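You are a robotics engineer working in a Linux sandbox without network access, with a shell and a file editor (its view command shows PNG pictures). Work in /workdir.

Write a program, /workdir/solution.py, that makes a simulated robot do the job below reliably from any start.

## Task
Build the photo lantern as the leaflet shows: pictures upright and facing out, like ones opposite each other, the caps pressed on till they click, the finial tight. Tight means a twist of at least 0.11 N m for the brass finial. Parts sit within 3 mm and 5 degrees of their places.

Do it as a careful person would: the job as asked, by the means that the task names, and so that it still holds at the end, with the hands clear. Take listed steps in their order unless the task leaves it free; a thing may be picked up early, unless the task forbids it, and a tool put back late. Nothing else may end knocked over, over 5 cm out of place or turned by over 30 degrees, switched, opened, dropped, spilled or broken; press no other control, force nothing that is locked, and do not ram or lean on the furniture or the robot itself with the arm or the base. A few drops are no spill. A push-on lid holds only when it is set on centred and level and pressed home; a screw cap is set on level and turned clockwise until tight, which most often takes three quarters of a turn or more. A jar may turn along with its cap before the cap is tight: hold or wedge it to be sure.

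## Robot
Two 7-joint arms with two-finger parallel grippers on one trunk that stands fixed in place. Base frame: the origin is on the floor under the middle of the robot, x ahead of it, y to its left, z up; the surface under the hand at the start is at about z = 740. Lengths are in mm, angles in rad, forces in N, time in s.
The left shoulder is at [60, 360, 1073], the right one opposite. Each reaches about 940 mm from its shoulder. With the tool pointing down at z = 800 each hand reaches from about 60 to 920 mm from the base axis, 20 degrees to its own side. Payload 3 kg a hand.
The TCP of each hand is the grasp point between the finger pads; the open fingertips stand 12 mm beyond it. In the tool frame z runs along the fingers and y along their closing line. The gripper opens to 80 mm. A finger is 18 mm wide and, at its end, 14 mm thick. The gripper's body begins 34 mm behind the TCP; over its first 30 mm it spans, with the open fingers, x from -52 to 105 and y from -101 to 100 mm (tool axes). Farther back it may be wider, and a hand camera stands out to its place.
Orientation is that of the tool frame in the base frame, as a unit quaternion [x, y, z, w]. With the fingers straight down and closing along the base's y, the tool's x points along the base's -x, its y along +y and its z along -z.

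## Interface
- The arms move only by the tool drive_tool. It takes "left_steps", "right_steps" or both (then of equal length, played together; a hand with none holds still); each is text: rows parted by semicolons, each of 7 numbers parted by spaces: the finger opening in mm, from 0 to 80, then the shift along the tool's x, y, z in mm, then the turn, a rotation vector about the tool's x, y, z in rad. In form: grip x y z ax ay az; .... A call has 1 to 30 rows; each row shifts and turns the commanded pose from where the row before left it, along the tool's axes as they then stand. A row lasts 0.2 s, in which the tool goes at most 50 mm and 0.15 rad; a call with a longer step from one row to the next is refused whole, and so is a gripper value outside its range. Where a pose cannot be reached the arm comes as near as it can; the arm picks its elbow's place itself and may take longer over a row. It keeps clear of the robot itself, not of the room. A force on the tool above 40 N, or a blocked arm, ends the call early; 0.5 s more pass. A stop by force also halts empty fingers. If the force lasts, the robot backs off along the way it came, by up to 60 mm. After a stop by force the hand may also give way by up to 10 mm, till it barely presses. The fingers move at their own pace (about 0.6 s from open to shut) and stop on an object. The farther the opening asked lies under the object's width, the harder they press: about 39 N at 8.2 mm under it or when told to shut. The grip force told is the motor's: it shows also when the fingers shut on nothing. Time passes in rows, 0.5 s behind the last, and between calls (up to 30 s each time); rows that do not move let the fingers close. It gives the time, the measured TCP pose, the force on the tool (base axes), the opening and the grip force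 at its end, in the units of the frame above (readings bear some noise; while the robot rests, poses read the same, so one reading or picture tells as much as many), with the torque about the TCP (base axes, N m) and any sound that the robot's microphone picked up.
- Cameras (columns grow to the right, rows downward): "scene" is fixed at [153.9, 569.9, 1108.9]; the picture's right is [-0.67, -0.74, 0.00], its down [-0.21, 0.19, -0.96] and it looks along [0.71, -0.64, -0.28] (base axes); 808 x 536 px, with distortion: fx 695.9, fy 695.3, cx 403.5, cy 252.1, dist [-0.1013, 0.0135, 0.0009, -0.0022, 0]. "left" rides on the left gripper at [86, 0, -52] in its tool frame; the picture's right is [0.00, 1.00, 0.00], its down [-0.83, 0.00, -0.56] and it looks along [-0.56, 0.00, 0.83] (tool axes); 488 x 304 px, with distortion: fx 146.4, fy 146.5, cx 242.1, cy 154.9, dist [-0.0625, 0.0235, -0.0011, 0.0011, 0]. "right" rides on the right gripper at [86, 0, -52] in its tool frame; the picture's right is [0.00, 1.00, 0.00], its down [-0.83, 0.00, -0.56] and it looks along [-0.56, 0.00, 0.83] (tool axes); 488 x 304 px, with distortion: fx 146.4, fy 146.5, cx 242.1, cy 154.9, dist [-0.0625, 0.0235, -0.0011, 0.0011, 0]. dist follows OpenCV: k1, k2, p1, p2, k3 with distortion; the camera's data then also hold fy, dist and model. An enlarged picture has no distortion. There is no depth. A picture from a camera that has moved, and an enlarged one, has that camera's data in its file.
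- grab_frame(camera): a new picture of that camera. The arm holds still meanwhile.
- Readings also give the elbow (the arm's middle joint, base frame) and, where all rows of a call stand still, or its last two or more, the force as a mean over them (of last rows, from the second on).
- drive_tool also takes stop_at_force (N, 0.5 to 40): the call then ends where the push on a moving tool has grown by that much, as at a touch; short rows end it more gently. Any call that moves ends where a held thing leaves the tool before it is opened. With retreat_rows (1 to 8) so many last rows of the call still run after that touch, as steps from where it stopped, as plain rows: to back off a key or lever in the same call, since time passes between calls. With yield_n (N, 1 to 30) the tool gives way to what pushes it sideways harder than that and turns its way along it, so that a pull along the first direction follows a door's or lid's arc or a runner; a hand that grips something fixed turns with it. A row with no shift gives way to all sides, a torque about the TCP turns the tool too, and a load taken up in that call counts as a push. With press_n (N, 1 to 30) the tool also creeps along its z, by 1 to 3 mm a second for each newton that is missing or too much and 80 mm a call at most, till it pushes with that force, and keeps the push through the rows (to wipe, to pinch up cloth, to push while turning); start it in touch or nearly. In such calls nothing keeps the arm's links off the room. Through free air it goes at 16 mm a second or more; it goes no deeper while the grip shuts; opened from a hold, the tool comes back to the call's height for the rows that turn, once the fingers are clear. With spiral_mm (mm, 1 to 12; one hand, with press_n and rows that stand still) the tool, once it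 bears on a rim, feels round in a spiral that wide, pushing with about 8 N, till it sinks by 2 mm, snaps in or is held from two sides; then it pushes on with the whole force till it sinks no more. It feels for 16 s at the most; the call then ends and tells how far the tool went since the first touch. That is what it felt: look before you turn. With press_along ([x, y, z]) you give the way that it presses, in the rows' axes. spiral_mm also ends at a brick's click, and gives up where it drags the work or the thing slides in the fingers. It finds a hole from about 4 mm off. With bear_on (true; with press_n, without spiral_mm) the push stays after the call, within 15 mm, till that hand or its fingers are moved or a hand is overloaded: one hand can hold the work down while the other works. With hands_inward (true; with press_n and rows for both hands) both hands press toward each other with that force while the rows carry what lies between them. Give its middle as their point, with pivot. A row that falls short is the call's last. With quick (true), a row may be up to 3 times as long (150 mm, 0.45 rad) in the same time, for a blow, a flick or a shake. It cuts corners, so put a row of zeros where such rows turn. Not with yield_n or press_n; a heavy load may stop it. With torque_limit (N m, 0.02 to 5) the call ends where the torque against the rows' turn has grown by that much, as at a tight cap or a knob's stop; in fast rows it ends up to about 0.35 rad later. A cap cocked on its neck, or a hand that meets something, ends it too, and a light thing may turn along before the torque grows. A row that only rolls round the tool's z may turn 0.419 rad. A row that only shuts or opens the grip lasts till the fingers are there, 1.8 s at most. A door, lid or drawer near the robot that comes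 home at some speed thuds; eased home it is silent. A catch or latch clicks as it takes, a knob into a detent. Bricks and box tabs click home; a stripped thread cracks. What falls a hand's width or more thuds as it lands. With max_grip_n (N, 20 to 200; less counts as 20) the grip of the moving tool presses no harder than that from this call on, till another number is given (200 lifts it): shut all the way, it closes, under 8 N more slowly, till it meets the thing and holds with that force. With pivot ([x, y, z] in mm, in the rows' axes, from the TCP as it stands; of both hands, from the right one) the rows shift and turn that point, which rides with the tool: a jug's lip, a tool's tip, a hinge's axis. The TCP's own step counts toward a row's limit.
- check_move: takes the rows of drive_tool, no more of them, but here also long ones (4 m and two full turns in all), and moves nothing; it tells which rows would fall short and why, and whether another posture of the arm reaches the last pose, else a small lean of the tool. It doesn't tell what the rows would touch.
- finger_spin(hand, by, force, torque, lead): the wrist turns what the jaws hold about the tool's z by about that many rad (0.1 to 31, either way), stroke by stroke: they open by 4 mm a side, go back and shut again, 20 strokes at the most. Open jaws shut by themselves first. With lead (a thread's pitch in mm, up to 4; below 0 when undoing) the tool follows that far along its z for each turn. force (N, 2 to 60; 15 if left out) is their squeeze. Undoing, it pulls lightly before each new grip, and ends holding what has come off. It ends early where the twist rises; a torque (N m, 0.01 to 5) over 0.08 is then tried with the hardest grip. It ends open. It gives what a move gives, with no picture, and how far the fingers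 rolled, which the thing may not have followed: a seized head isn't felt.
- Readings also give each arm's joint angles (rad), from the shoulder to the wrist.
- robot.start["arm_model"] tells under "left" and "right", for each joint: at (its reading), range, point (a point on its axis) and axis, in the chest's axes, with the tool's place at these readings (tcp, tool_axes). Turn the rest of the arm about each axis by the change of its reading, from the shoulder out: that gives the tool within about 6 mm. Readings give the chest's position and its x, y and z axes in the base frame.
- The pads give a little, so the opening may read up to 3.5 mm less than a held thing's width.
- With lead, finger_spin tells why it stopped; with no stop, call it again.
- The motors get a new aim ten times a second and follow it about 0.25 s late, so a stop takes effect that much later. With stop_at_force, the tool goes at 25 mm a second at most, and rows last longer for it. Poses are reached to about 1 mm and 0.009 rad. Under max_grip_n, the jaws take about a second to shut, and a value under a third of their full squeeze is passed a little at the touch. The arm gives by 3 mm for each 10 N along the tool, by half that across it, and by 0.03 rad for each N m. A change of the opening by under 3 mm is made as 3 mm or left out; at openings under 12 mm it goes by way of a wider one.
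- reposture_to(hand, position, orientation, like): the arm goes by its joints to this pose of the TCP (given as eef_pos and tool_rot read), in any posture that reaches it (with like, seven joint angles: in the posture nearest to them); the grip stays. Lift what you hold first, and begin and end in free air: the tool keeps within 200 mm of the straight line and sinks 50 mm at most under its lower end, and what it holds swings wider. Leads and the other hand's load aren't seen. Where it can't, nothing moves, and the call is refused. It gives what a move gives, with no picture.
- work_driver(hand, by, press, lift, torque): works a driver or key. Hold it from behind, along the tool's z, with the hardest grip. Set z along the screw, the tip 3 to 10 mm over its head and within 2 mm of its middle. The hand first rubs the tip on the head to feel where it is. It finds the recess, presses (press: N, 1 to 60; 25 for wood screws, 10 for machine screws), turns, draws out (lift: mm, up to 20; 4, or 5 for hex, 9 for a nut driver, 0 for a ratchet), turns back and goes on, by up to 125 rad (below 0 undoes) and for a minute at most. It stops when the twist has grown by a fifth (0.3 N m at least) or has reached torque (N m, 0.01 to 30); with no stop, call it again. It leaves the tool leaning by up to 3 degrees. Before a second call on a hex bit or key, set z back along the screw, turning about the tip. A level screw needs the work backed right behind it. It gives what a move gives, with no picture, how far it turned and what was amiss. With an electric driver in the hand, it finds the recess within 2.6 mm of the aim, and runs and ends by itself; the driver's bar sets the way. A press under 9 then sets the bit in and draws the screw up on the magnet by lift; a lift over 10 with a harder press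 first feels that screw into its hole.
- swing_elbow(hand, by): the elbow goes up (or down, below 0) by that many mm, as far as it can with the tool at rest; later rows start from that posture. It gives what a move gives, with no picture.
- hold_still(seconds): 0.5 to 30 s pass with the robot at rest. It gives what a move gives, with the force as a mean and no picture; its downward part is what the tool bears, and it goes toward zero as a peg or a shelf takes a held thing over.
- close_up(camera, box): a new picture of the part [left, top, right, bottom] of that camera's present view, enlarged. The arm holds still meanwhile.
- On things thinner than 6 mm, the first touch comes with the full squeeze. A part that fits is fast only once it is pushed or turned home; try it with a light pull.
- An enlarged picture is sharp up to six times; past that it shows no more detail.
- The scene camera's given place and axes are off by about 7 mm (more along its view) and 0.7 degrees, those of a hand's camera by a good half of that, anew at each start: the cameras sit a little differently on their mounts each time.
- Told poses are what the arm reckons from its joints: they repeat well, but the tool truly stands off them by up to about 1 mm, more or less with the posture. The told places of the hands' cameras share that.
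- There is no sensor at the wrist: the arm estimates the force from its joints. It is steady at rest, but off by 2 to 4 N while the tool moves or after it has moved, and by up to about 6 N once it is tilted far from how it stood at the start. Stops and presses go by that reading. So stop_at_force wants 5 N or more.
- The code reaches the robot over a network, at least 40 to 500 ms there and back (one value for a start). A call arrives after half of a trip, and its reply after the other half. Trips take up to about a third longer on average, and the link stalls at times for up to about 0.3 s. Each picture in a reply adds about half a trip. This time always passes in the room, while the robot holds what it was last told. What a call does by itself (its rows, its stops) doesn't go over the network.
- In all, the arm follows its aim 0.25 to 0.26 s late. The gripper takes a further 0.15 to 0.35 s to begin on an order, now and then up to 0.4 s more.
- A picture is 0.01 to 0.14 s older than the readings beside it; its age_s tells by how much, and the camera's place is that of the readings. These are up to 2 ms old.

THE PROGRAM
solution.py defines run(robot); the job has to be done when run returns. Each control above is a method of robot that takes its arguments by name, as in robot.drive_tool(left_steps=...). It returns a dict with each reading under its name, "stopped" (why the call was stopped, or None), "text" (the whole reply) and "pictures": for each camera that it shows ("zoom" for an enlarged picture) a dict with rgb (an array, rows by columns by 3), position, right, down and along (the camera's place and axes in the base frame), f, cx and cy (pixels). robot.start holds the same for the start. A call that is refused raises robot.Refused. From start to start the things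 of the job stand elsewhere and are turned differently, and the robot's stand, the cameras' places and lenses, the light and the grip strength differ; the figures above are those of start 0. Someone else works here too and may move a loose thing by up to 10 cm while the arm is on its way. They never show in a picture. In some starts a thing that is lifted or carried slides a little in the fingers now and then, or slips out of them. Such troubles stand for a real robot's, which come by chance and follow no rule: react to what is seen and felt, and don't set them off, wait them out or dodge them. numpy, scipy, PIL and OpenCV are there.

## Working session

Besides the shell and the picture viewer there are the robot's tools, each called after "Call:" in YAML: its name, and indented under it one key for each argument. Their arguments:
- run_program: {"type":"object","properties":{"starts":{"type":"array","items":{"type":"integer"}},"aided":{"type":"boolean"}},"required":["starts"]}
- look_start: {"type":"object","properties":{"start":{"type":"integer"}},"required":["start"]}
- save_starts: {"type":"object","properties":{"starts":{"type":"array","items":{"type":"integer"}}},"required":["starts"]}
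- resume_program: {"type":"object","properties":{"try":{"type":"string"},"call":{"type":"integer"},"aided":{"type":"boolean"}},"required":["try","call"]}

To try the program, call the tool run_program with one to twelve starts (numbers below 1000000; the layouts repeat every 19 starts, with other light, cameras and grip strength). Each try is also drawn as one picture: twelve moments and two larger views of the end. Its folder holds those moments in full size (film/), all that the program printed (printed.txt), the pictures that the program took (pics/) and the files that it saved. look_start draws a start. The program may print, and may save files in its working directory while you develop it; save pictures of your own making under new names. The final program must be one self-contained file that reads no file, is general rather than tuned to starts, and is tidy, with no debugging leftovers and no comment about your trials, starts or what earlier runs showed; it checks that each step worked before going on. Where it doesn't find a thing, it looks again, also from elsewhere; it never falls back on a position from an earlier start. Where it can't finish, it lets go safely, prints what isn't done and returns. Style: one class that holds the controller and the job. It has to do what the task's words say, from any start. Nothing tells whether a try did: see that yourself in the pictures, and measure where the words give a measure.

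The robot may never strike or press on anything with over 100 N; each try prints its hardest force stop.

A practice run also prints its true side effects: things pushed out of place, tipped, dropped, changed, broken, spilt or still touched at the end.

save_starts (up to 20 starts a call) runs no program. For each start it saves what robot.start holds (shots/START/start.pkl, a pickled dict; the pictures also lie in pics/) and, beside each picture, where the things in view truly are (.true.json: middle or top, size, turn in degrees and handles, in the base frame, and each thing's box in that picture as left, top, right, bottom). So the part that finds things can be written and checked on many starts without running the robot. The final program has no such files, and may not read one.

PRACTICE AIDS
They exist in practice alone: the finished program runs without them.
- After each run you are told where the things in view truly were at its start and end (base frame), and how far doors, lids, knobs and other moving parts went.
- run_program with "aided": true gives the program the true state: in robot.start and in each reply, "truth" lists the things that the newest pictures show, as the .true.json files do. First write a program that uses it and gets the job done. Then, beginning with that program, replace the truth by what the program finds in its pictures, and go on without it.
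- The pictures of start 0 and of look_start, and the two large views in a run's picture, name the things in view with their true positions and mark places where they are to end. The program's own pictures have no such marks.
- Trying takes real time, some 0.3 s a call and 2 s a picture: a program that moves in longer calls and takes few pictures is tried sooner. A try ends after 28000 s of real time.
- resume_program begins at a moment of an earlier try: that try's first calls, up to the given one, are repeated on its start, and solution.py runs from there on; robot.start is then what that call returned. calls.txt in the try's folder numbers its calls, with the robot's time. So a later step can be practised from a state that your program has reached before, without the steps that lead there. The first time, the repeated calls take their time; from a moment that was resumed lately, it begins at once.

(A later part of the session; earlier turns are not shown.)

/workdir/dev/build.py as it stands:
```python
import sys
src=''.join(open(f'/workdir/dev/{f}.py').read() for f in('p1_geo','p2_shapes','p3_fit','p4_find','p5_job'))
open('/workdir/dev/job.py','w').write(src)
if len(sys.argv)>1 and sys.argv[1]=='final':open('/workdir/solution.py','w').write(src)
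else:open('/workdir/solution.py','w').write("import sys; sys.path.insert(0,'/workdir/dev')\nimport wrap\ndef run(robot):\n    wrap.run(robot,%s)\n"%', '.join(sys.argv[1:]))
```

```bash
cd /workdir/dev && ls -la && wc -l p?_*.py wrap.py build.py && cat p1_geo.py p2_shapes.py
```

```text
total 324
drwxr-xr-x 4 agent agent   4096 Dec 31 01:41 .
drwxr-xr-x 8 agent agent   4096 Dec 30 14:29 ..
drwxr-xr-x 2 agent agent   4096 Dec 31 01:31 __pycache__
-rwxr-xr-x 1 agent agent    312 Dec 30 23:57 around.sh
drwxr-xr-x 2 agent agent   4096 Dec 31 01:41 bak
-rw-r--r-- 1 agent agent    423 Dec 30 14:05 build.py
-rw-r--r-- 1 agent agent    354 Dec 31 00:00 fits.py
-rw-r--r-- 1 agent agent 102189 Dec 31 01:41 job.py
-rw-r--r-- 1 agent agent   1974 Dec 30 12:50 kin.py
-rw-r--r-- 1 agent agent   2171 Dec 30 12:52 lib.py
-rw-r--r-- 1 agent agent    873 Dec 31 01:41 lk.py
-rw-r--r-- 1 agent agent    842 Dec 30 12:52 mont.py
-rw-r--r-- 1 agent agent   2155 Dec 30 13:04 off.py
-rw-r--r-- 1 agent agent   7717 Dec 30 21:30 p1_geo.py
-rw-r--r-- 1 agent agent   6228 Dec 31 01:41 p2_shapes.py
-rw-r--r-- 1 agent agent   8326 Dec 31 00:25 p3_fit.py
-rw-r--r-- 1 agent agent  11468 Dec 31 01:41 p4_find.py
-rw-r--r-- 1 agent agent  68450 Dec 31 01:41 p5_job.py
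-rw-r--r-- 1 agent agent  50174 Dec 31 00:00 p5_old.py
-rw-r--r-- 1 agent agent   1364 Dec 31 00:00 sv.py
-rw-r--r-- 1 agent agent   9987 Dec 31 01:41 wrap.py
   209 p1_geo.py
   121 p2_shapes.py
   159 p3_fit.py
   193 p4_find.py
  1286 p5_job.py
   973 p5_old.py
   135 wrap.py
     5 build.py
  3081 total
"""Builds the photo lantern of the leaflet with two arms and three cameras."""
import contextlib
import functools
import itertools
import math
from types import SimpleNamespace as Record

import cv2
import numpy as np
from scipy import ndimage
from scipy.optimize import linear_sum_assignment
from scipy.spatial import KDTree
from scipy.spatial.transform import Rotation

UP = np.array([0.0, 0.0, 1.0])
DEG = math.pi / 180


# ---------------------------------------------------------------- poses

def pose(at=(0, 0, 0), turn=(0, 0, 0)):
    """4x4 pose from a place and a rotation vector."""
    T = np.eye(4)
    T[:3, :3] = cv2.Rodrigues(np.array(turn, float))[0]
    T[:3, 3] = at
    return T


def upright(x, y, z, yaw=0.0):
    return pose((x, y, z), (0, 0, yaw))


def inv(T):
    U = np.eye(4)
    U[:3, :3] = T[:3, :3].T
    U[:3, 3] = -T[:3, :3].T @ T[:3, 3]
    return U


def place(T, points):
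    return np.asarray(points, float) @ T[:3, :3].T + T[:3, 3]


def raised(T, height):
    return pose((0, 0, height)) @ T


def turn_of(T):
    return Rotation.from_matrix(T[:3, :3]).as_rotvec()


def yaw_of(T):
    return math.atan2(T[1, 0], T[0, 0])


def lean_of(T):
    return math.acos(min(1.0, max(-1.0, T[2, 2])))


def gap(A, B):
    """Distance and angle between two poses."""
    D = inv(A) @ B
    return float(np.linalg.norm(D[:3, 3])), float(np.linalg.norm(turn_of(D)))


def wrap(angle, period=2 * math.pi):
    return (angle + period / 2) % period - period / 2


def unit(v):
    v = np.asarray(v, float)
    return v / np.maximum(np.linalg.norm(v, axis=-1, keepdims=True), 1e-9)


def tool_pose(at, yaw=0.0, tilt=0.0):
    """Fingers down, the camera looking along the heading yaw; tilt swings the fingers ahead."""
    return upright(*at, yaw) @ pose(turn=(0, math.pi - tilt, 0))


# ---------------------------------------------------------------- solids and their edges

DARK, PALE, WARM, PLAIN = (-1, 0, 0), (1, 0, 0), (0, 1, 0), (0, 0, 0)


def loft(profile, tone, square=False, at=(0, 0), depth=None, solid=True, rims=None, sides=None):
    """A round or square body from its (z, half width) profile, with the edges a camera sees.

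    rims and sides pick the profile's corners and stretches that show as edges (all by default).
    """
    part = Record(planes=[], cones=[], lines=[], rings=[], walls=[], tone=np.array(tone, np.float32))
    x, y = at

    def corners(z, r):
        return [(x + a * r, y + b * (depth or r), z) for a, b in ((1, 1), (-1, 1), (-1, -1), (1, -1))]

    for i, (z, r) in enumerate(profile):
        if rims is None or i in rims:
            if square:
                c = corners(z, r)
                part.lines += zip(c, c[1:] + c[:1])
            else:
                part.rings.append((x, y, z, r))
    for i, ((z0, r0), (z1, r1)) in enumerate(zip(profile, profile[1:])):
        if z1 <= z0:
            continue
        if sides is None or i in sides:
            if square:
                part.lines += zip(corners(z0, r0), corners(z1, r1))
            else:
                part.walls.append((x, y, z0, r0, z1, r1))
        if solid:
            k = (r1 - r0) / (z1 - z0)
            r = r0 - k * z0
            ky, ry = (0, depth) if depth else (k, r)
            part.planes.append([(0, 0, -1, -z0), (0, 0, 1, z1), (1, 0, -k, r + x), (-1, 0, -k, r - x),
                                (0, 1, -ky, ry + y), (0, -1, -ky, ry - y)])
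            part.cones.append((x, y, 1e3, 0) if square else (x, y, r, k))
    return part


def block(x, y, z, tone=PLAIN, edges=False):
    """A box given by its three spans."""
    shown = None if edges else ()
    return loft([(h, (x[1] - x[0]) / 2) for h in z], tone, True, (sum(x) / 2, sum(y) / 2),
                (y[1] - y[0]) / 2, rims=shown, sides=shown)


def strokes(lines, tone):
    part = loft([], tone)
    part.lines = list(lines)
    return part


def merge(*parts):
    """One part, of the first one's tone."""
    whole = loft([], parts[0].tone)
    for key in ("planes", "cones", "lines", "rings", "walls"):
        setattr(whole, key, [item for part in parts for item in getattr(part, key)])
    return whole


def blocked(parts, eye, points, margin=0.0, reach=1.0):
    """Whether the rays from eye through points meet the parts before reach (1: at the point)."""
    planes = np.array([p for part in parts for p in part.planes], float).reshape(-1, 6, 4)
    cones = np.array([c for part in parts for c in part.cones], float).reshape(-1, 4)
    ray = points - eye
    room = planes[..., 3] - margin - planes[..., :3] @ eye
    rate = (ray @ planes[..., :3].reshape(-1, 3).T).reshape(len(ray), -1, 6)
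    t = room / np.where(np.abs(rate) < 1e-9, 1e-9, rate)
    enter = np.maximum(np.where(rate <= -1e-9, t, 0).max(axis=2), 0)
    leave = np.minimum(np.where(rate > -1e-9, t, reach).min(axis=2), reach)
    off = eye[:2] - cones[:, :2]
    radius = cones[:, 2] - margin + cones[:, 3] * eye[2]
    grow = ray[:, 2:] * cones[:, 3]
    a = (ray[:, :2] ** 2).sum(axis=1)[:, None] - grow ** 2
    b = ray[:, :2] @ off.T - grow * radius
    c = (off ** 2).sum(axis=1) - radius ** 2
    middle = np.clip(-b / np.where(np.abs(a) < 1e-9, 1e-9, a), enter, np.maximum(enter, leave))
    least = np.min([(a * s + 2 * b) * s + c for s in (enter, middle, leave)], axis=0)
    return ((enter < leave) & (least < 0)).any(axis=1)


def edge_points(part, eye, step):
    """Points and directions along a part's edges and along its round walls' outlines."""
    lines = list(part.lines)
    for x, y, z0, r0, z1, r1 in part.walls:
        away = math.hypot(eye[0] - x, eye[1] - y)
        ratio = (r0 + (r1 - r0) * (eye[2] - z0) / (z1 - z0)) / max(away, 1e-6)
        if abs(ratio) < 1:
            for sign in (1, -1):
                a = math.atan2(eye[1] - y, eye[0] - x) + sign * math.acos(ratio)
                lines.append([(x + r * math.cos(a), y + r * math.sin(a), z) for z, r in ((z0, r0), (z1, r1))])
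    points, ways = [np.zeros((0, 3))], [np.zeros((0, 3))]
    for a, b in np.array(lines, float).reshape(-1, 2, 3):
        n = max(1, int(np.linalg.norm(b - a) / step))
        points.append(a + np.outer((np.arange(n) + 0.5) / n, b - a))
        ways.append(np.tile(unit(b - a), (n, 1)))
    for x, y, z, r in part.rings:
        a = np.linspace(0, 2 * math.pi, max(12, int(2 * math.pi * r / step)), endpoint=False)
        points.append(np.c_[x + r * np.cos(a), y + r * np.sin(a), np.full(len(a), z)])
        ways.append(np.c_[-np.sin(a), np.cos(a), np.zeros(len(a))])
    return np.vstack(points), np.vstack(ways)


def outline(shape, eye, step):
    """A shape's edge points seen from eye, their directions, and the colour step expected across each."""
    found = []
    for part in shape:
        points, ways = edge_points(part, eye, step)
        sight = unit(points - eye)
        across = np.cross(sight, ways)
        keep = np.linalg.norm(across, axis=1) > 0.25
        keep &= ~blocked(shape, eye, points - 0.4 * sight, 0.12) if keep.any() else keep
        points, ways, across = points[keep], ways[keep], unit(across[keep])
        if not len(points):
            continue
        side = np.zeros(len(points))
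        keep = np.ones(len(points), bool)
        if part.planes:
            plus, minus, far_plus, far_minus = (blocked([part], eye, points + d * across, reach=9.0)
                                                for d in (0.15, -0.15, 1.2, -1.2))
            side = plus * 1.0 - minus
            keep = (side != 0) | (far_plus & far_minus)
        found.append((points[keep], ways[keep], side[keep, None] * part.tone))
    if not found:
        return np.zeros((0, 3)), np.zeros((0, 3)), np.zeros((0, 3))
    return tuple(np.vstack(column) for column in zip(*found))


# ---------------------------------------------------------------- the kit and the hands (mm)

ROD = 45.0
CORNERS = [(ROD, ROD), (ROD, -ROD), (-ROD, ROD), (-ROD, -ROD)]
DECK, POCKET_FLOOR, ROD_TOP = 24.0, 20.0, 128.0
POST_TOP = POCKET_FLOOR + 92
FRAME_TOP = POST_TOP + 8
NECK_TOP = FRAME_TOP + 38
CAP_TOP, GROOVE = 15.2, 14.0

SHAPES = {
    "base": [merge(loft([(2, 64), (DECK, 64)], WARM, True, rims=[1]),
                   *[loft([(DECK, 9.75)], WARM, True, at) for at in CORNERS]),
             merge(loft([(DECK, 23.9), (31.3, 23.9)], DARK), loft([(31.3, 19.75)], DARK)),
             *[loft([(DECK, 2.5), (ROD_TOP - 1.5, 2.5), (ROD_TOP, 1.5)], PLAIN, at=at, rims=[2], sides=[0])
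               for at in CORNERS]],
    "light": [loft([(1, 18.9), (21.8, 18.9), (22.4, 18.2)], PALE, rims=[0, 2], sides=[0]),
              loft([(22.5, 2), (28.5, 3.7), (39.5, 0.6)], PLAIN, rims=[], sides=[1])],
    "tube": [merge(loft([(0, 28), (70, 28)], PALE), loft([(70, 24.9)], PALE))],
    "post": [loft([(0, 8.3), (3, 9.1), (89, 9.1), (92, 8.3)], DARK, True, rims=[0, 3])],
    "pane": [block((-1.2, 1.2), (-39.4, 39.4), (0, 86), edges=True)],
    "frame": [merge(*[block(x, y, (0, 8), WARM) for wide, bar in [((-58, 58), (33, 58)), ((-58, 58), (-58, -33))]
                      for x, y in ((wide, bar), (bar, wide))],
                    loft([(0, 58), (8, 58)], WARM, True, solid=False), loft([(8, 33), (0, 33)], WARM, True),
                    *[loft([(8, 3.05)], WARM, at=at) for at in CORNERS])],
    "cap": [loft([(0, 7.4), (12.2, 7.4), (CAP_TOP, 4)], PLAIN)],
    "roof": [merge(loft([(0, 30.5), (2, 32), (7, 32), (7, 36.5), (10.2, 36.5), (30, 11)], DARK, True,
                        rims=[0, 3, 4], sides=[3, 4]),
                   loft([(30, 10.8), (45.2, 10.8)], DARK, rims=[1])),
             loft([(45.2, 2.9), (53.2, 2.9)], PLAIN, rims=[])],
    "finial": [loft([(0, 12), (10.2, 12), (10.2, 9.3), (13.3, 4), (19.2, 7.3), (26.3, 3.7)], PLAIN,
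                    rims=[0, 1, 5], sides=[0, 4])],
    "rack": [block((-64.5, 64.5), (-108, 108), (-8, 0), WARM, True),
             *[block(sorted((x + 1.6 * s, x + 12 * s)), (-108, 108), (0, GROOVE), edges=True)
               for x in (-45, 45) for s in (1, -1)]],
    "board": [block((-28, 28), (-28, 28), (-12, 0)), loft([(0, 2.5), (20, 2.5)], PLAIN)],
    "leaflet": [block((0, 2), (-225, 225), (0, 300))],
}
SHAPES["dog"] = SHAPES["hills"] = SHAPES["pane"]
LEAFLET_LEAN = 0.45

CAMERA_MOUNT = pose((86, 0, -52))
CAMERA_MOUNT[:3, :3] = Rotation.from_matrix([[0, -0.8268, -0.5625], [1, 0, 0], [0, -0.5625, 0.8268]]).as_matrix()
FINGER_TIP = 11.5


def hand_boxes(opening):
    """The hand in the tool frame as boxes of x, y and z spans; the first four are the fingers."""
    w = opening / 2
    fingers = [((-x, x), sorted((s * (w + near), s * (w + far))), z) for s in (1, -1)
               for x, near, far, z in ((9, 0, 14.5, (-6, FINGER_TIP)), (10.5, 7, 26, (-34, -6)))]
    return np.array(fingers + [((-21, 21), (-102, 102), (-60, -34)), ((-31, 31), (-102, 102), (-105, -60)),
                               ((-53, -25), (-30, 30), (-97, -52)), ((25, 80), (-6, 6), (-105, -66)),
                               ((72, 108), (-15, 15), (-90, -46)), ((-48, 48), (-48, 48), (-260, -105))], float)


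def finger_depth(tilt):
    """How far the fingers reach below the TCP at a tilt in degrees."""
    return FINGER_TIP * math.cos(tilt * DEG) + 9 * abs(math.sin(tilt * DEG))


def hand_corners(opening):
    return np.array([corner for box in hand_boxes(opening) for corner in itertools.product(*box)])


def hand_shape(opening, own_view):
    """What of a hand can hide things from its own camera, or from another one."""
    return [block(*box) for box in hand_boxes(opening)[:4 if own_view else None]]


def finger_marks(opening):
    """The two faces of each dark finger pad that a hand's camera sees, with their clear edges."""
    parts = []
    for s in (1, -1):
        def at(x, y, z):
            return x, s * (opening / 2 + y), z
        front = block((8.75, 8.8), sorted((s * opening / 2, s * (opening / 2 + 9.45))), (-6.3, 9.2), DARK)
        front.lines = [(at(8.8, 9.45, -4.5), at(8.8, 9.45, 8)), (at(8.8, 2, 9.2), at(8.8, 8, 9.2))]
        back = block((-8.1, 8.8), sorted((s * opening / 2, s * (opening / 2 + 8.1))), (-6.3, -6.25), DARK)
        back.lines = [(at(7, 8.1, -6.3), at(-7, 8.1, -6.3)), (at(-8.1, 1.5, -6.3), at(-8.1, 7, -6.3))]
        parts += [front, back]
    return parts


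def skin(shape):
    """Points all over a shape's surface, for clearance checks."""
    points = [edge_points(part, np.array([0.0, 0.0, 1e4]), 4.0)[0] for part in shape]
    for part in shape:
        for planes, (x, y, r, k) in zip(np.array(part.planes, float), part.cones):
            z0, z1 = -planes[0, 3], planes[1, 3]
            step = 4.0 if z1 - z0 < 150 else 12.0
            for z in np.linspace(z0, z1, 2 + int((z1 - z0) / step)):
                if r < 1e3:
                    layer = loft([(z, r + k * z)], PLAIN, at=(x, y))
                else:
                    layer = loft([(z, planes[2, 3] - x - planes[2, 2] * z)], PLAIN, True, (x, y),
                                 planes[4, 3] - y - planes[4, 2] * z)
                points.append(edge_points(layer, None, step + 2)[0])
    return np.vstack(points)


SKINS = {kind: skin(shape) for kind, shape in SHAPES.items()}
MIDDLES = {kind: (points.min(axis=0) + points.max(axis=0)) / 2 for kind, points in SKINS.items()}


def resting(kind, lean):
    """The pose of a thing that rests at this lean, with its middle over the origin."""
    T = pose(turn=(0, lean * DEG, 0))
    return pose((*-place(T, MIDDLES[kind])[:2], -place(T, SKINS[kind])[:, 2].min(initial=0))) @ T


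def box_distance(boxes, points, way):
    """Least distance from boxes to points that pass by them along a way; below zero inside one."""
    if not len(points):
        return math.inf
    ahead = np.maximum(boxes[:, 2].T[:, None] - points[:, 2:], 0) / way[2]
    outside = np.abs(points[:, None] + ahead[..., None] * way - boxes.mean(axis=2)) - np.ptp(boxes, axis=2) / 2
    worst = outside.max(axis=3)
    return float(worst.min() if worst.min() < 0 else np.linalg.norm(np.maximum(outside, 0), axis=3).min())
```

```bash
cd /workdir/dev && cat p3_fit.py
```

```text
# ---------------------------------------------------------------- fitting shapes to pictures

def make_view(picture, camera, tool_at=None):
    """An undistorted picture with its camera's told pose and its light, warmth and green channels."""
    told, tool = pose(picture["position"]), None
    told[:3, :3] = Rotation.from_matrix(np.array([picture[k] for k in ("right", "down", "along")]).T).as_matrix()
    if tool_at is not None:
        tool = told @ inv(CAMERA_MOUNT)
        tool[:3, 3] = tool_at
        told = tool @ CAMERA_MOUNT
    rgb = picture["rgb"].astype(np.float32)
    mix = np.array([[1 / 3, 1 / 3, 1 / 3], [0.5, 0, -0.5], [-0.25, 0.5, -0.25]], np.float32)
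    return Record(camera=camera, told=told, T=told, tool=tool, f=picture["f"], rgb=rgb,
                  centre=np.array([picture["cx"], picture["cy"]]), size=np.array(rgb.shape[1::-1]),
                  channels=cv2.GaussianBlur(rgb @ mix.T, (0, 0), 0.8))


def project(view, points):
    """Pixels and depths of points in the base frame."""
    local = place(inv(view.T), points)
    depth = local[..., 2]
    return view.centre + view.f * local[..., :2] / np.maximum(depth, 1.0)[..., None], depth


def sample(image, pixels):
    pixels = pixels.astype(np.float32)
    return cv2.remap(image, pixels[..., 0], pixels[..., 1], cv2.INTER_LINEAR, borderMode=cv2.BORDER_REPLICATE)


def sighting(view, shape, T, moves, others=()):
    """A shape expected at T in a view. moves: (unknown's name, its frame, sign); others may hide it."""
    return Record(view=view, shape=shape, T=T, moves=list(moves), others=list(others))


def moved(s, values):
    T = s.T
    for name, frame, sign in s.moves:
        step = pose(values[name][:3], values[name][3:])
        T = frame @ (step if sign > 0 else inv(step)) @ inv(frame) @ T
    return pose(T[:3, 3], turn_of(T))


def scan_edges(s, values, radius):
    """How strong an edge the picture shows at each pixel across the shape's expected edges."""
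    view, T = s.view, moved(s, values)
    eye = view.T[:3, 3]
    scale = view.f / max(np.linalg.norm(T[:3, 3] - eye), 60.0)
    local, ways, tone = outline(s.shape, place(inv(T), eye), max(0.7, 7 / scale))
    points = place(T, local)
    pixels, depth = project(view, points)
    keep = (depth > 20) & (pixels > 4).all(axis=1) & (pixels < view.size - 5).all(axis=1)
    for shape, U in s.others:
        if keep.any():
            back = inv(U)
            ends = points[keep] - 2.5 * unit(points[keep] - eye)
            keep[keep] = ~blocked(shape, place(back, eye), place(back, ends), -0.3)
    if keep.sum() < 3:
        return None
    local, points, pixels, depth, tone = local[keep], points[keep], pixels[keep], depth[keep], tone[keep]
    along = unit(project(view, points + 0.1 * ways[keep] @ T[:3, :3].T)[0] - pixels)
    normal = np.c_[-along[:, 1], along[:, 0]]
    reach = np.maximum(radius * view.f / depth, 2.0)
    half = int(min(reach.max(), 120)) + 3
    offsets = np.arange(-half, half + 1)
    line = pixels[:, None] + offsets[None, :, None] * normal[:, None]
    profile = np.mean([sample(view.channels, line + d * along[:, None]) for d in (-2.5, -1.2, 0, 1.2, 2.5)], axis=0)
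    slope = np.gradient(profile, axis=1)
    signed = np.maximum((slope * tone[:, None]).sum(axis=2), 0)
    strength = np.where(tone.any(axis=1)[:, None], signed, np.linalg.norm(slope, axis=2))
    return Record(sighting=s, local=local, pixels=pixels, normal=normal, reach=reach, offsets=offsets,
                  strength=strength, scale=view.f / depth, outer=tone.any(axis=1))


def edge_slopes(scan, values, columns):
    """The edges' present offsets in pixels, and how these change with each unknown."""
    s = scan.sighting
    points = place(moved(s, values), scan.local)
    pixels, depth = project(s.view, points)
    ray = (pixels - s.view.centre) / s.view.f
    push = np.c_[scan.normal, -(scan.normal * ray).sum(axis=1)] @ s.view.T[:3, :3].T * (s.view.f / depth)[:, None]
    J = np.zeros((len(points), 6 * len(columns)))
    for name, frame, sign in s.moves:
        k = 6 * columns.index(name)
        J[:, k:k + 3] += sign * push @ frame[:3, :3]
        J[:, k + 3:k + 6] += sign * np.cross(points - frame[:3, 3], push) @ frame[:3, :3]
    return ((pixels - scan.pixels) * scan.normal).sum(axis=1), J


def pick_edges(scan):
    """For each edge point the offset of the likeliest edge in the picture, and how clear that is."""
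    g, rows = scan.strength, np.arange(len(scan.strength))
    peak = (g >= np.roll(g, 1, axis=1)) & (g > np.roll(g, -1, axis=1))
    nearness = scan.offsets / scan.reach[:, None]
    merit = np.where(peak & (np.abs(nearness) <= 1), g / (g + 12) * np.exp(-0.7 * nearness ** 2), 0)
    merit[:, [0, -1]] = 0
    k = np.clip(merit.argmax(axis=1), 1, g.shape[1] - 2)
    before, best, after = g[rows, k - 1], g[rows, k], g[rows, k + 1]
    offset = scan.offsets[k] + np.clip(0.5 * (after - before) / np.maximum(2 * best - before - after, 1e-6), -1, 1)
    return offset, np.where(merit.max(axis=1) > 0, best ** 2 / (best ** 2 + 3.0 ** 2), 0)


def vote(sightings, values, name, spans, radius):
    """Set one unknown to the point of a grid (spans: axis -> (half width, step)) with most edge support."""
    columns = list(values)
    axes = [np.arange(-int(w / d), int(w / d) + 1) * d for w, d in spans.values()]
    grid = np.array(list(itertools.product(*axes)), np.float32)
    support = np.zeros(len(grid))
    for s in sightings:
        scan = scan_edges(s, values, radius)
        if scan is None:
            continue
        J = edge_slopes(scan, values, columns)[1][:, [6 * columns.index(name) + axis for axis in spans]]
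        blur = 0.4 * np.abs(J * [d for _, d in spans.values()]).max(axis=1).mean()
        clear = ndimage.maximum_filter1d(scan.strength / (scan.strength + 8), 1 + 2 * int(blur), axis=1)
        clear = ndimage.gaussian_filter1d(clear, max(blur, 0.7), axis=1)
        some = np.arange(0, len(J), 1 + len(J) // 400)
        k = np.clip(np.rint(grid @ J[some].T).astype(int) - scan.offsets[0], 0, len(scan.offsets) - 1)
        support += clear[some, k].sum(axis=1) * len(J) / len(some)
    values[name][list(spans)] += grid[support.argmax()]


def refine(sightings, values, spreads, radii):
    """Robust least squares of the unknowns (six numbers each, with these prior spreads) on the edges.

    Leaves in each sighting how many edge points it has and what share of them the picture bears out.
    """
    columns = [name for name in values if any(name == move[0] for s in sightings for move in s.moves)]
    spread = np.maximum(np.concatenate([spreads[name] for name in columns]), 1e-7)
    x = np.concatenate([values[name] for name in columns])
    H = np.eye(len(x))
    for radius in radii:
        scans = [scan for scan in (scan_edges(s, values, radius) for s in sightings) if scan is not None]
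        picks = [pick_edges(scan) for scan in scans]
        for s in sightings:
            s.count, s.share = 0, 0.0
        for tolerance in (0.5, 0.3, 0.2):
            H, g = np.eye(len(x)), -x / spread
            for scan, (offset, clarity) in zip(scans, picks):
                now, J = edge_slopes(scan, values, columns)
                miss = offset - now
                weight = clarity / (1 + (miss / np.maximum(tolerance * scan.reach, 0.6)) ** 2) / 2.0 ** 2
                J = J * spread
                H += J.T @ (J * weight[:, None])
                g += J.T @ (miss * weight)
                good = (np.abs(miss) < np.maximum(0.4 * scan.scale, 1.0)) & (clarity > 0.3)
                counted = scan.outer if scan.outer.sum() >= 10 else np.ones(len(good), bool)
                scan.sighting.count, scan.sighting.share = int(counted.sum()), float(good[counted].mean())
            x = x + np.linalg.solve(H, g) * spread
            values.update({name: x[6 * i:6 * i + 6].copy() for i, name in enumerate(columns)})
    doubt = np.sqrt(np.diag(np.linalg.inv(H))) * spread
    return {name: doubt[6 * i:6 * i + 6] for i, name in enumerate(columns)}


def support_of(sightings, blind=0.0, unseen=0):
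    """The share of the expected edges, and so many more, that the pictures bear out; blind if next to none shows."""
    total = sum(s.count for s in sightings)
    return sum(s.count * s.share for s in sightings) / (total + unseen) if total >= 12 else blind
```

```bash
cd /workdir/dev && cat p4_find.py
```

```text
# ---------------------------------------------------------------- finding things by their colours

WORK_X, WORK_Y, CELL = (530.0, 1060.0), (-470.0, 470.0), 2.0


def circle(r, z, n=8):
    return [(r * math.cos(a), r * math.sin(a), z) for a in np.arange(n) * 2 * math.pi / n]


def square(r, z, along=(-0.8, 0.0, 0.8)):
    return [p for a in along for p in ((r, a * r, z), (-r, a * r, z), (a * r, r, z), (a * r, -r, z))]


def sheet(ys, zs, lean=0.0):
    return [(z * math.sin(lean), y, z * math.cos(lean)) for y in ys for z in zs]


# For each kind: the height of its foot over the table, the turns to try, and where colours are (+) or are not (-).
LOOKS = {
    "base": (0, np.arange(-45, 45, 6), [("wood", 1, square(58, 24) + square(32, 24, [0])), ("dark", 0.5, circle(22, 28)),
                                       ("wood", -0.7, square(72, 24))]),
    "frame": (8, np.arange(-45, 45, 6), [("wood", 1, square(53, 8) + square(38, 8)), ("wood", -0.6, square(66, 8)),
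                                        ("wood", -0.8, square(20, 8))]),
    "roof": (0, np.arange(-45, 45, 6), [("dark", 1, square(31, 12) + square(18, 24)), ("dark", -0.9, square(44, 8))]),
    "post": (12, [0], [("dark", 1, [p for z in (8, 28, 48, 68, 88) for p in circle(4, z, 4)]),
                       ("dark", -0.5, [p for z in (16, 48, 80) for p in circle(20, z)]),
                       ("dark", -0.3, [(0, 0, 110)]), ("wood", 0.5, circle(14, 0))]),
    "cap": (0, [0], [("brass", 1, circle(3.5, 8)), ("brass", -0.8, circle(15, 8)), ("wood", -0.8, circle(18, 8))]),
    "finial": (0, [0], [("brass", 1, circle(9.5, 4) + circle(3, 20, 4)), ("wood", -0.8, circle(26, 8))]),
    "light": (0, [0], [("pale", 1, circle(15, 22) + circle(9, 22)), ("pale", -0.9, circle(30, 16))]),
    "tube": (0, [0], [("pale", 1, circle(26.5, 70, 16)), ("pale", -0.6, circle(35, 70, 16)), ("wood", -1, circle(18, 40)),
                      ("pale", -0.3, circle(19, 70))]),
    "hills": (8, np.arange(-42, 43, 7), [("sky", 0.5, sheet((-35, 0, 20, 35), (72, 82))),
                                        ("green", 0.5, sheet((-35, -12, 12, 35), (20, 32))),
                                        ("sky", -0.4, sheet((-45, 45), (64, 80)) + sheet((-20, 20), [94])),
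                                        ("green", -0.4, sheet((-45, 45), (20, 32)) + sheet((-20, 20), [8]))]),
    "dog": (8, np.arange(-42, 43, 7), [("pink", 0.7, sheet([-36], (64, 72, 82)) + sheet((-24, -12, 0, 36), [84])),
                                      ("dark", 0.3, sheet((-32, 34), (24, 40))), ("pale", 0.2, sheet((-8, 4), (20, 32))),
                                      ("pink", -0.5, sheet((-45, 45), (64, 80)) + sheet((-20, 20), [94]))]),
    "leaflet": (0, np.arange(-20, 21, 4), [("pale", 1, sheet(range(-200, 201, 25), (5, 12, 40), LEAFLET_LEAN)),
                                          ("pale", -1, sheet(range(-200, 201, 25), [-10], 1.5)),
                                          ("pale", -0.3, sheet((-225, 225), (12, 40), LEAFLET_LEAN))]),
}

# For what may have fallen: its colour, and the leans at which it comes to rest on the bare table.
RESTS = {"light": ("pale", (0, 90, 138)), "tube": ("pale", (0, 90)), "post": ("dark", (0, 90)), "frame": ("wood", (0,)),
         "cap": ("brass", (0, 90, 180)), "roof": ("dark", (0, 126)), "finial": ("brass", (0, 90, 117)),
         "dog": ("print", (5, 45, 90)), "hills": ("print", (5, 45, 90))}
PANE_FACE = sheet((-34, -17, 0, 17, 34), (5, 24, 43, 62, 81))
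PANE_RIM = sheet((-45, 45), (5, 24, 43, 62, 81)) + sheet((-34, -17, 0, 17, 34), (-5, 91))


def fallen_look(kind, lean):
    """The like of a LOOKS entry for a thing that rests on the table at this lean."""
    if not lean:
        return 0, *LOOKS[kind][1:]
    colour, points = RESTS[kind][0], place(resting(kind, lean), SKINS[kind])
    low, high, middle = points.min(axis=0) - 10, points.max(axis=0) + 10, points.mean(axis=0)
    inside = middle + 0.75 * (points[::len(points) // 30] - middle)
    outside = [(x, y, middle[2]) for x in (low[0], 0, high[0]) for y in (low[1], 0, high[1]) if x or y]
    return 0, np.arange(0, 360, 15), [(colour, 1, inside), (colour, -0.7, outside), ("wood", -0.5 * (colour == "brass"), outside)]


def colours(rgb):
    """How much each pixel is of each colour, from its values as multiples of the table's own."""
    r, g, b = np.moveaxis(rgb, 2, 0)
    light, whole = rgb.mean(axis=2), rgb.sum(axis=2) + 0.3
    warmth, greenness = (r - b) / whole, (g - (r + b) / 2) / whole

    def above(value, low, high):
        return np.clip((value - low) / (high - low), 0, 1).astype(np.float32)

    maps = dict(wood=above(warmth, 0.10, 0.18) * above(greenness, -0.06, -0.03) * above((r - g) / whole, 0.0, 0.03),
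                brass=above((g - b) / whole, 0.11, 0.18) * above((r - g) / whole, 0.0, 0.03),
                dark=above(-light, -0.72, -0.55) * above(-np.abs(warmth), -0.2, -0.12),
                pale=above(light, 1.15, 1.4) * above(-np.abs(warmth), -0.16, -0.1),
                green=above(greenness, 0.05, 0.1) * above((g - r) / whole, 0.0, 0.04),
                sky=above(-warmth, 0.03, 0.08) * above(light, 0.7, 0.9),
                pink=above((r - g) / whole, 0.04, 0.08) * above(-(g - b) / whole, -0.06, -0.03))
    return dict(maps, print=np.max([maps[name] for name in ("pale", "green", "sky", "pink")], axis=0))


def unmasked(view, things):
    """Where a hand's view shows neither the fingers nor these things."""
    free = np.ones(view.rgb.shape[:2], np.float32)
    fingers = [place(view.tool, list(itertools.product(*box))) for box in hand_boxes(view.opening)[:4]]
    for points in fingers + [place(thing.T, SKINS[thing.kind]) for thing in things]:
        pixels, depth = project(view, points)
        if (depth > 10).any():
            cv2.fillConvexPoly(free, cv2.convexHull(pixels[depth > 10].astype(np.int32)), 0.0)
    return free


def colour_plan(views, table, masked):
    """Views from one place, laid on the table's plane and told apart by colour, without the masked things."""
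    origin, size = np.array([WORK_X[0] - 80, WORK_Y[0] - 180]), (650, 400)
    y, x = np.meshgrid(np.arange(size[0]) * CELL + origin[1], np.arange(size[1]) * CELL + origin[0])
    ground = np.stack([x, y, np.full_like(x, table)], axis=-1)
    total, weight = np.zeros(x.shape + (3,)), np.zeros(x.shape)
    for view in views:
        pixels, depth = project(view, ground)
        inside = (depth > 20) & (pixels > 1).all(axis=2) & (pixels < view.size - 2).all(axis=2)
        share = inside * sample(unmasked(view, masked), pixels) * view.f ** 2
        total += share[..., None] * sample(cv2.GaussianBlur(view.rgb, (0, 0), 0.7), pixels)
        weight += share
    seen = weight > 1
    rgb = total / np.maximum(weight, 1)[..., None]
    top = seen & (x > 570) & (x < 920) & (np.abs(y) < 400)
    top = rgb[top if top.sum() > 500 else seen] + 1
    light = top.mean(axis=1, keepdims=True)
    grey = np.median(top / light, axis=0) * np.median(light)
    maps = {name: share * seen for name, share in dict(colours(rgb / grey), seen=np.ones_like(x, np.float32)).items()}
    return Record(views=views, eye=views[0].T[:3, 3], table=table, origin=origin, grey=grey, maps=maps)


def propose(plans, kind, count, look=None):
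    """The likeliest places of a kind of thing in some colour plans, as (score, pose); near views count most."""
    foot, turns, probes = look or LOOKS[kind]
    pad = 120
    nx, ny = (int((span[1] - span[0]) / CELL) for span in (WORK_X, WORK_Y))
    corner = np.array([WORK_X[0], WORK_Y[0]])
    cells = corner + CELL * np.moveaxis(np.indices((nx + 2 * pad, ny + 2 * pad)) - pad, 0, 2)
    nearness = [((((cells - plan.eye[:2]) / 300) ** 2).sum(axis=2) + 1).astype(np.float32) ** -1.5 for plan in plans]

    def lifted(plan, colour, z):
        k = (plan.eye[2] - plan.table) / max(plan.eye[2] - plan.table - z, 20.0)
        shift = (plan.eye[:2] + k * (corner - pad * CELL - plan.eye[:2]) - plan.origin) / CELL
        return cv2.warpAffine(plan.maps[colour], np.array([[k, 0, shift[1]], [0, k, shift[0]]]),
                              cells.shape[1::-1], flags=cv2.INTER_LINEAR | cv2.WARP_INVERSE_MAP)

    @functools.lru_cache(64)
    def level(colour, z):
        shown, seen = (sum(w * lifted(plan, c, z) for plan, w in zip(plans, nearness)) for c in (colour, "seen"))
        return shown / (seen + 1e-4)

    best, best_turn = np.full((nx, ny), -9.0, np.float32), np.zeros((nx, ny))
    for turn in np.array(turns) * DEG:
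        score = np.zeros((nx, ny), np.float32)
        for colour, weight, points in probes:
            for x, y, z in place(upright(0, 0, foot, turn), points):
                i, j = pad + round(x / CELL), pad + round(y / CELL)
                score += weight / len(points) * level(colour, 2 * round(z / 2))[i:i + nx, j:j + ny]
        best_turn[score > best] = turn
        best = np.maximum(best, score)
    best = cv2.GaussianBlur(best, (0, 0), 0.8)
    found = []
    while len(found) < count and best.max() > 0.2:
        i, j = np.unravel_index(best.argmax(), best.shape)
        found.append((float(best[i, j]), upright(*cells[pad + i, pad + j], plans[0].table + foot, best_turn[i, j])))
        cv2.circle(best, (int(j), int(i)), int(max(np.abs(SKINS[kind][:, :2]).max() * 0.8, 20) / CELL), -9.0, -1)
    return found


def probe(view, turns, places, probes):
    """The score of colour probes in a view with colour maps, for each of many turns and places."""
    score = 0
    for colour, weight, points in probes:
        pixels = project(view, np.array(points) @ turns.transpose(0, 2, 1) + places[:, None])[0]
        score += weight * sample(view.maps[colour], pixels).mean(axis=1)
    return score


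def search_pane(kind, views, at, table):
    """The rough pose of a pane that lies any way round near a place: a random search that narrows on its colours."""
    luck, middle = np.random.default_rng(0), MIDDLES[kind]
    probes = [("print", 1, PANE_FACE), ("print", -1, PANE_RIM), ("dark", 0.6 * (kind == "dog"), PANE_FACE)]
    turns = Rotation.from_quat(luck.normal(size=(20000, 4))).as_matrix()
    middles = luck.uniform((*(at[:2] - 50), table), (*(at[:2] + 50), table + 70), (len(turns), 3))
    for spread in 0.65 ** np.arange(8):
        middles[:, 2] = np.maximum(middles[:, 2], table + np.abs(turns[:, 2]) @ SKINS[kind].std(axis=0))
        best = np.argsort(-sum(probe(view, turns, middles - turns @ middle, probes) for view in views))[:200]
        found = pose(middles[best[0]], Rotation.from_matrix(turns[best[0]]).as_rotvec()) @ pose(-middle)
        best = np.repeat(best, 25)
        turns = turns[best] @ Rotation.from_rotvec(luck.normal(0, 0.2 * spread, (len(best), 3))).as_matrix()
        middles = middles[best] + luck.normal(0, 7 * spread, (len(best), 3))
    return found


def spun(kind, T, turn):
    """The pose, turned about the thing's middle."""
    return T @ pose(MIDDLES[kind], turn) @ pose(-MIDDLES[kind])


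def right_way_round(kind, T, views, guess):
    """Of a pane's four like poses the one whose faces the views show; among equals, the nearest to a guess."""
    def merit(U):
        sides = [LOOKS[kind][2] if place(inv(U), view.T[:3, 3])[0] < 0 else [("pale", 1, PANE_FACE)] for view in views]
        score = sum(probe(view, U[None, :3, :3], U[None, :3, 3], side)[0] for view, side in zip(views, sides))
        return score - 0.04 * gap(U, guess)[1]

    return max((spun(kind, T, math.pi * axis) for axis in np.eye(4, 3)), key=merit)
```

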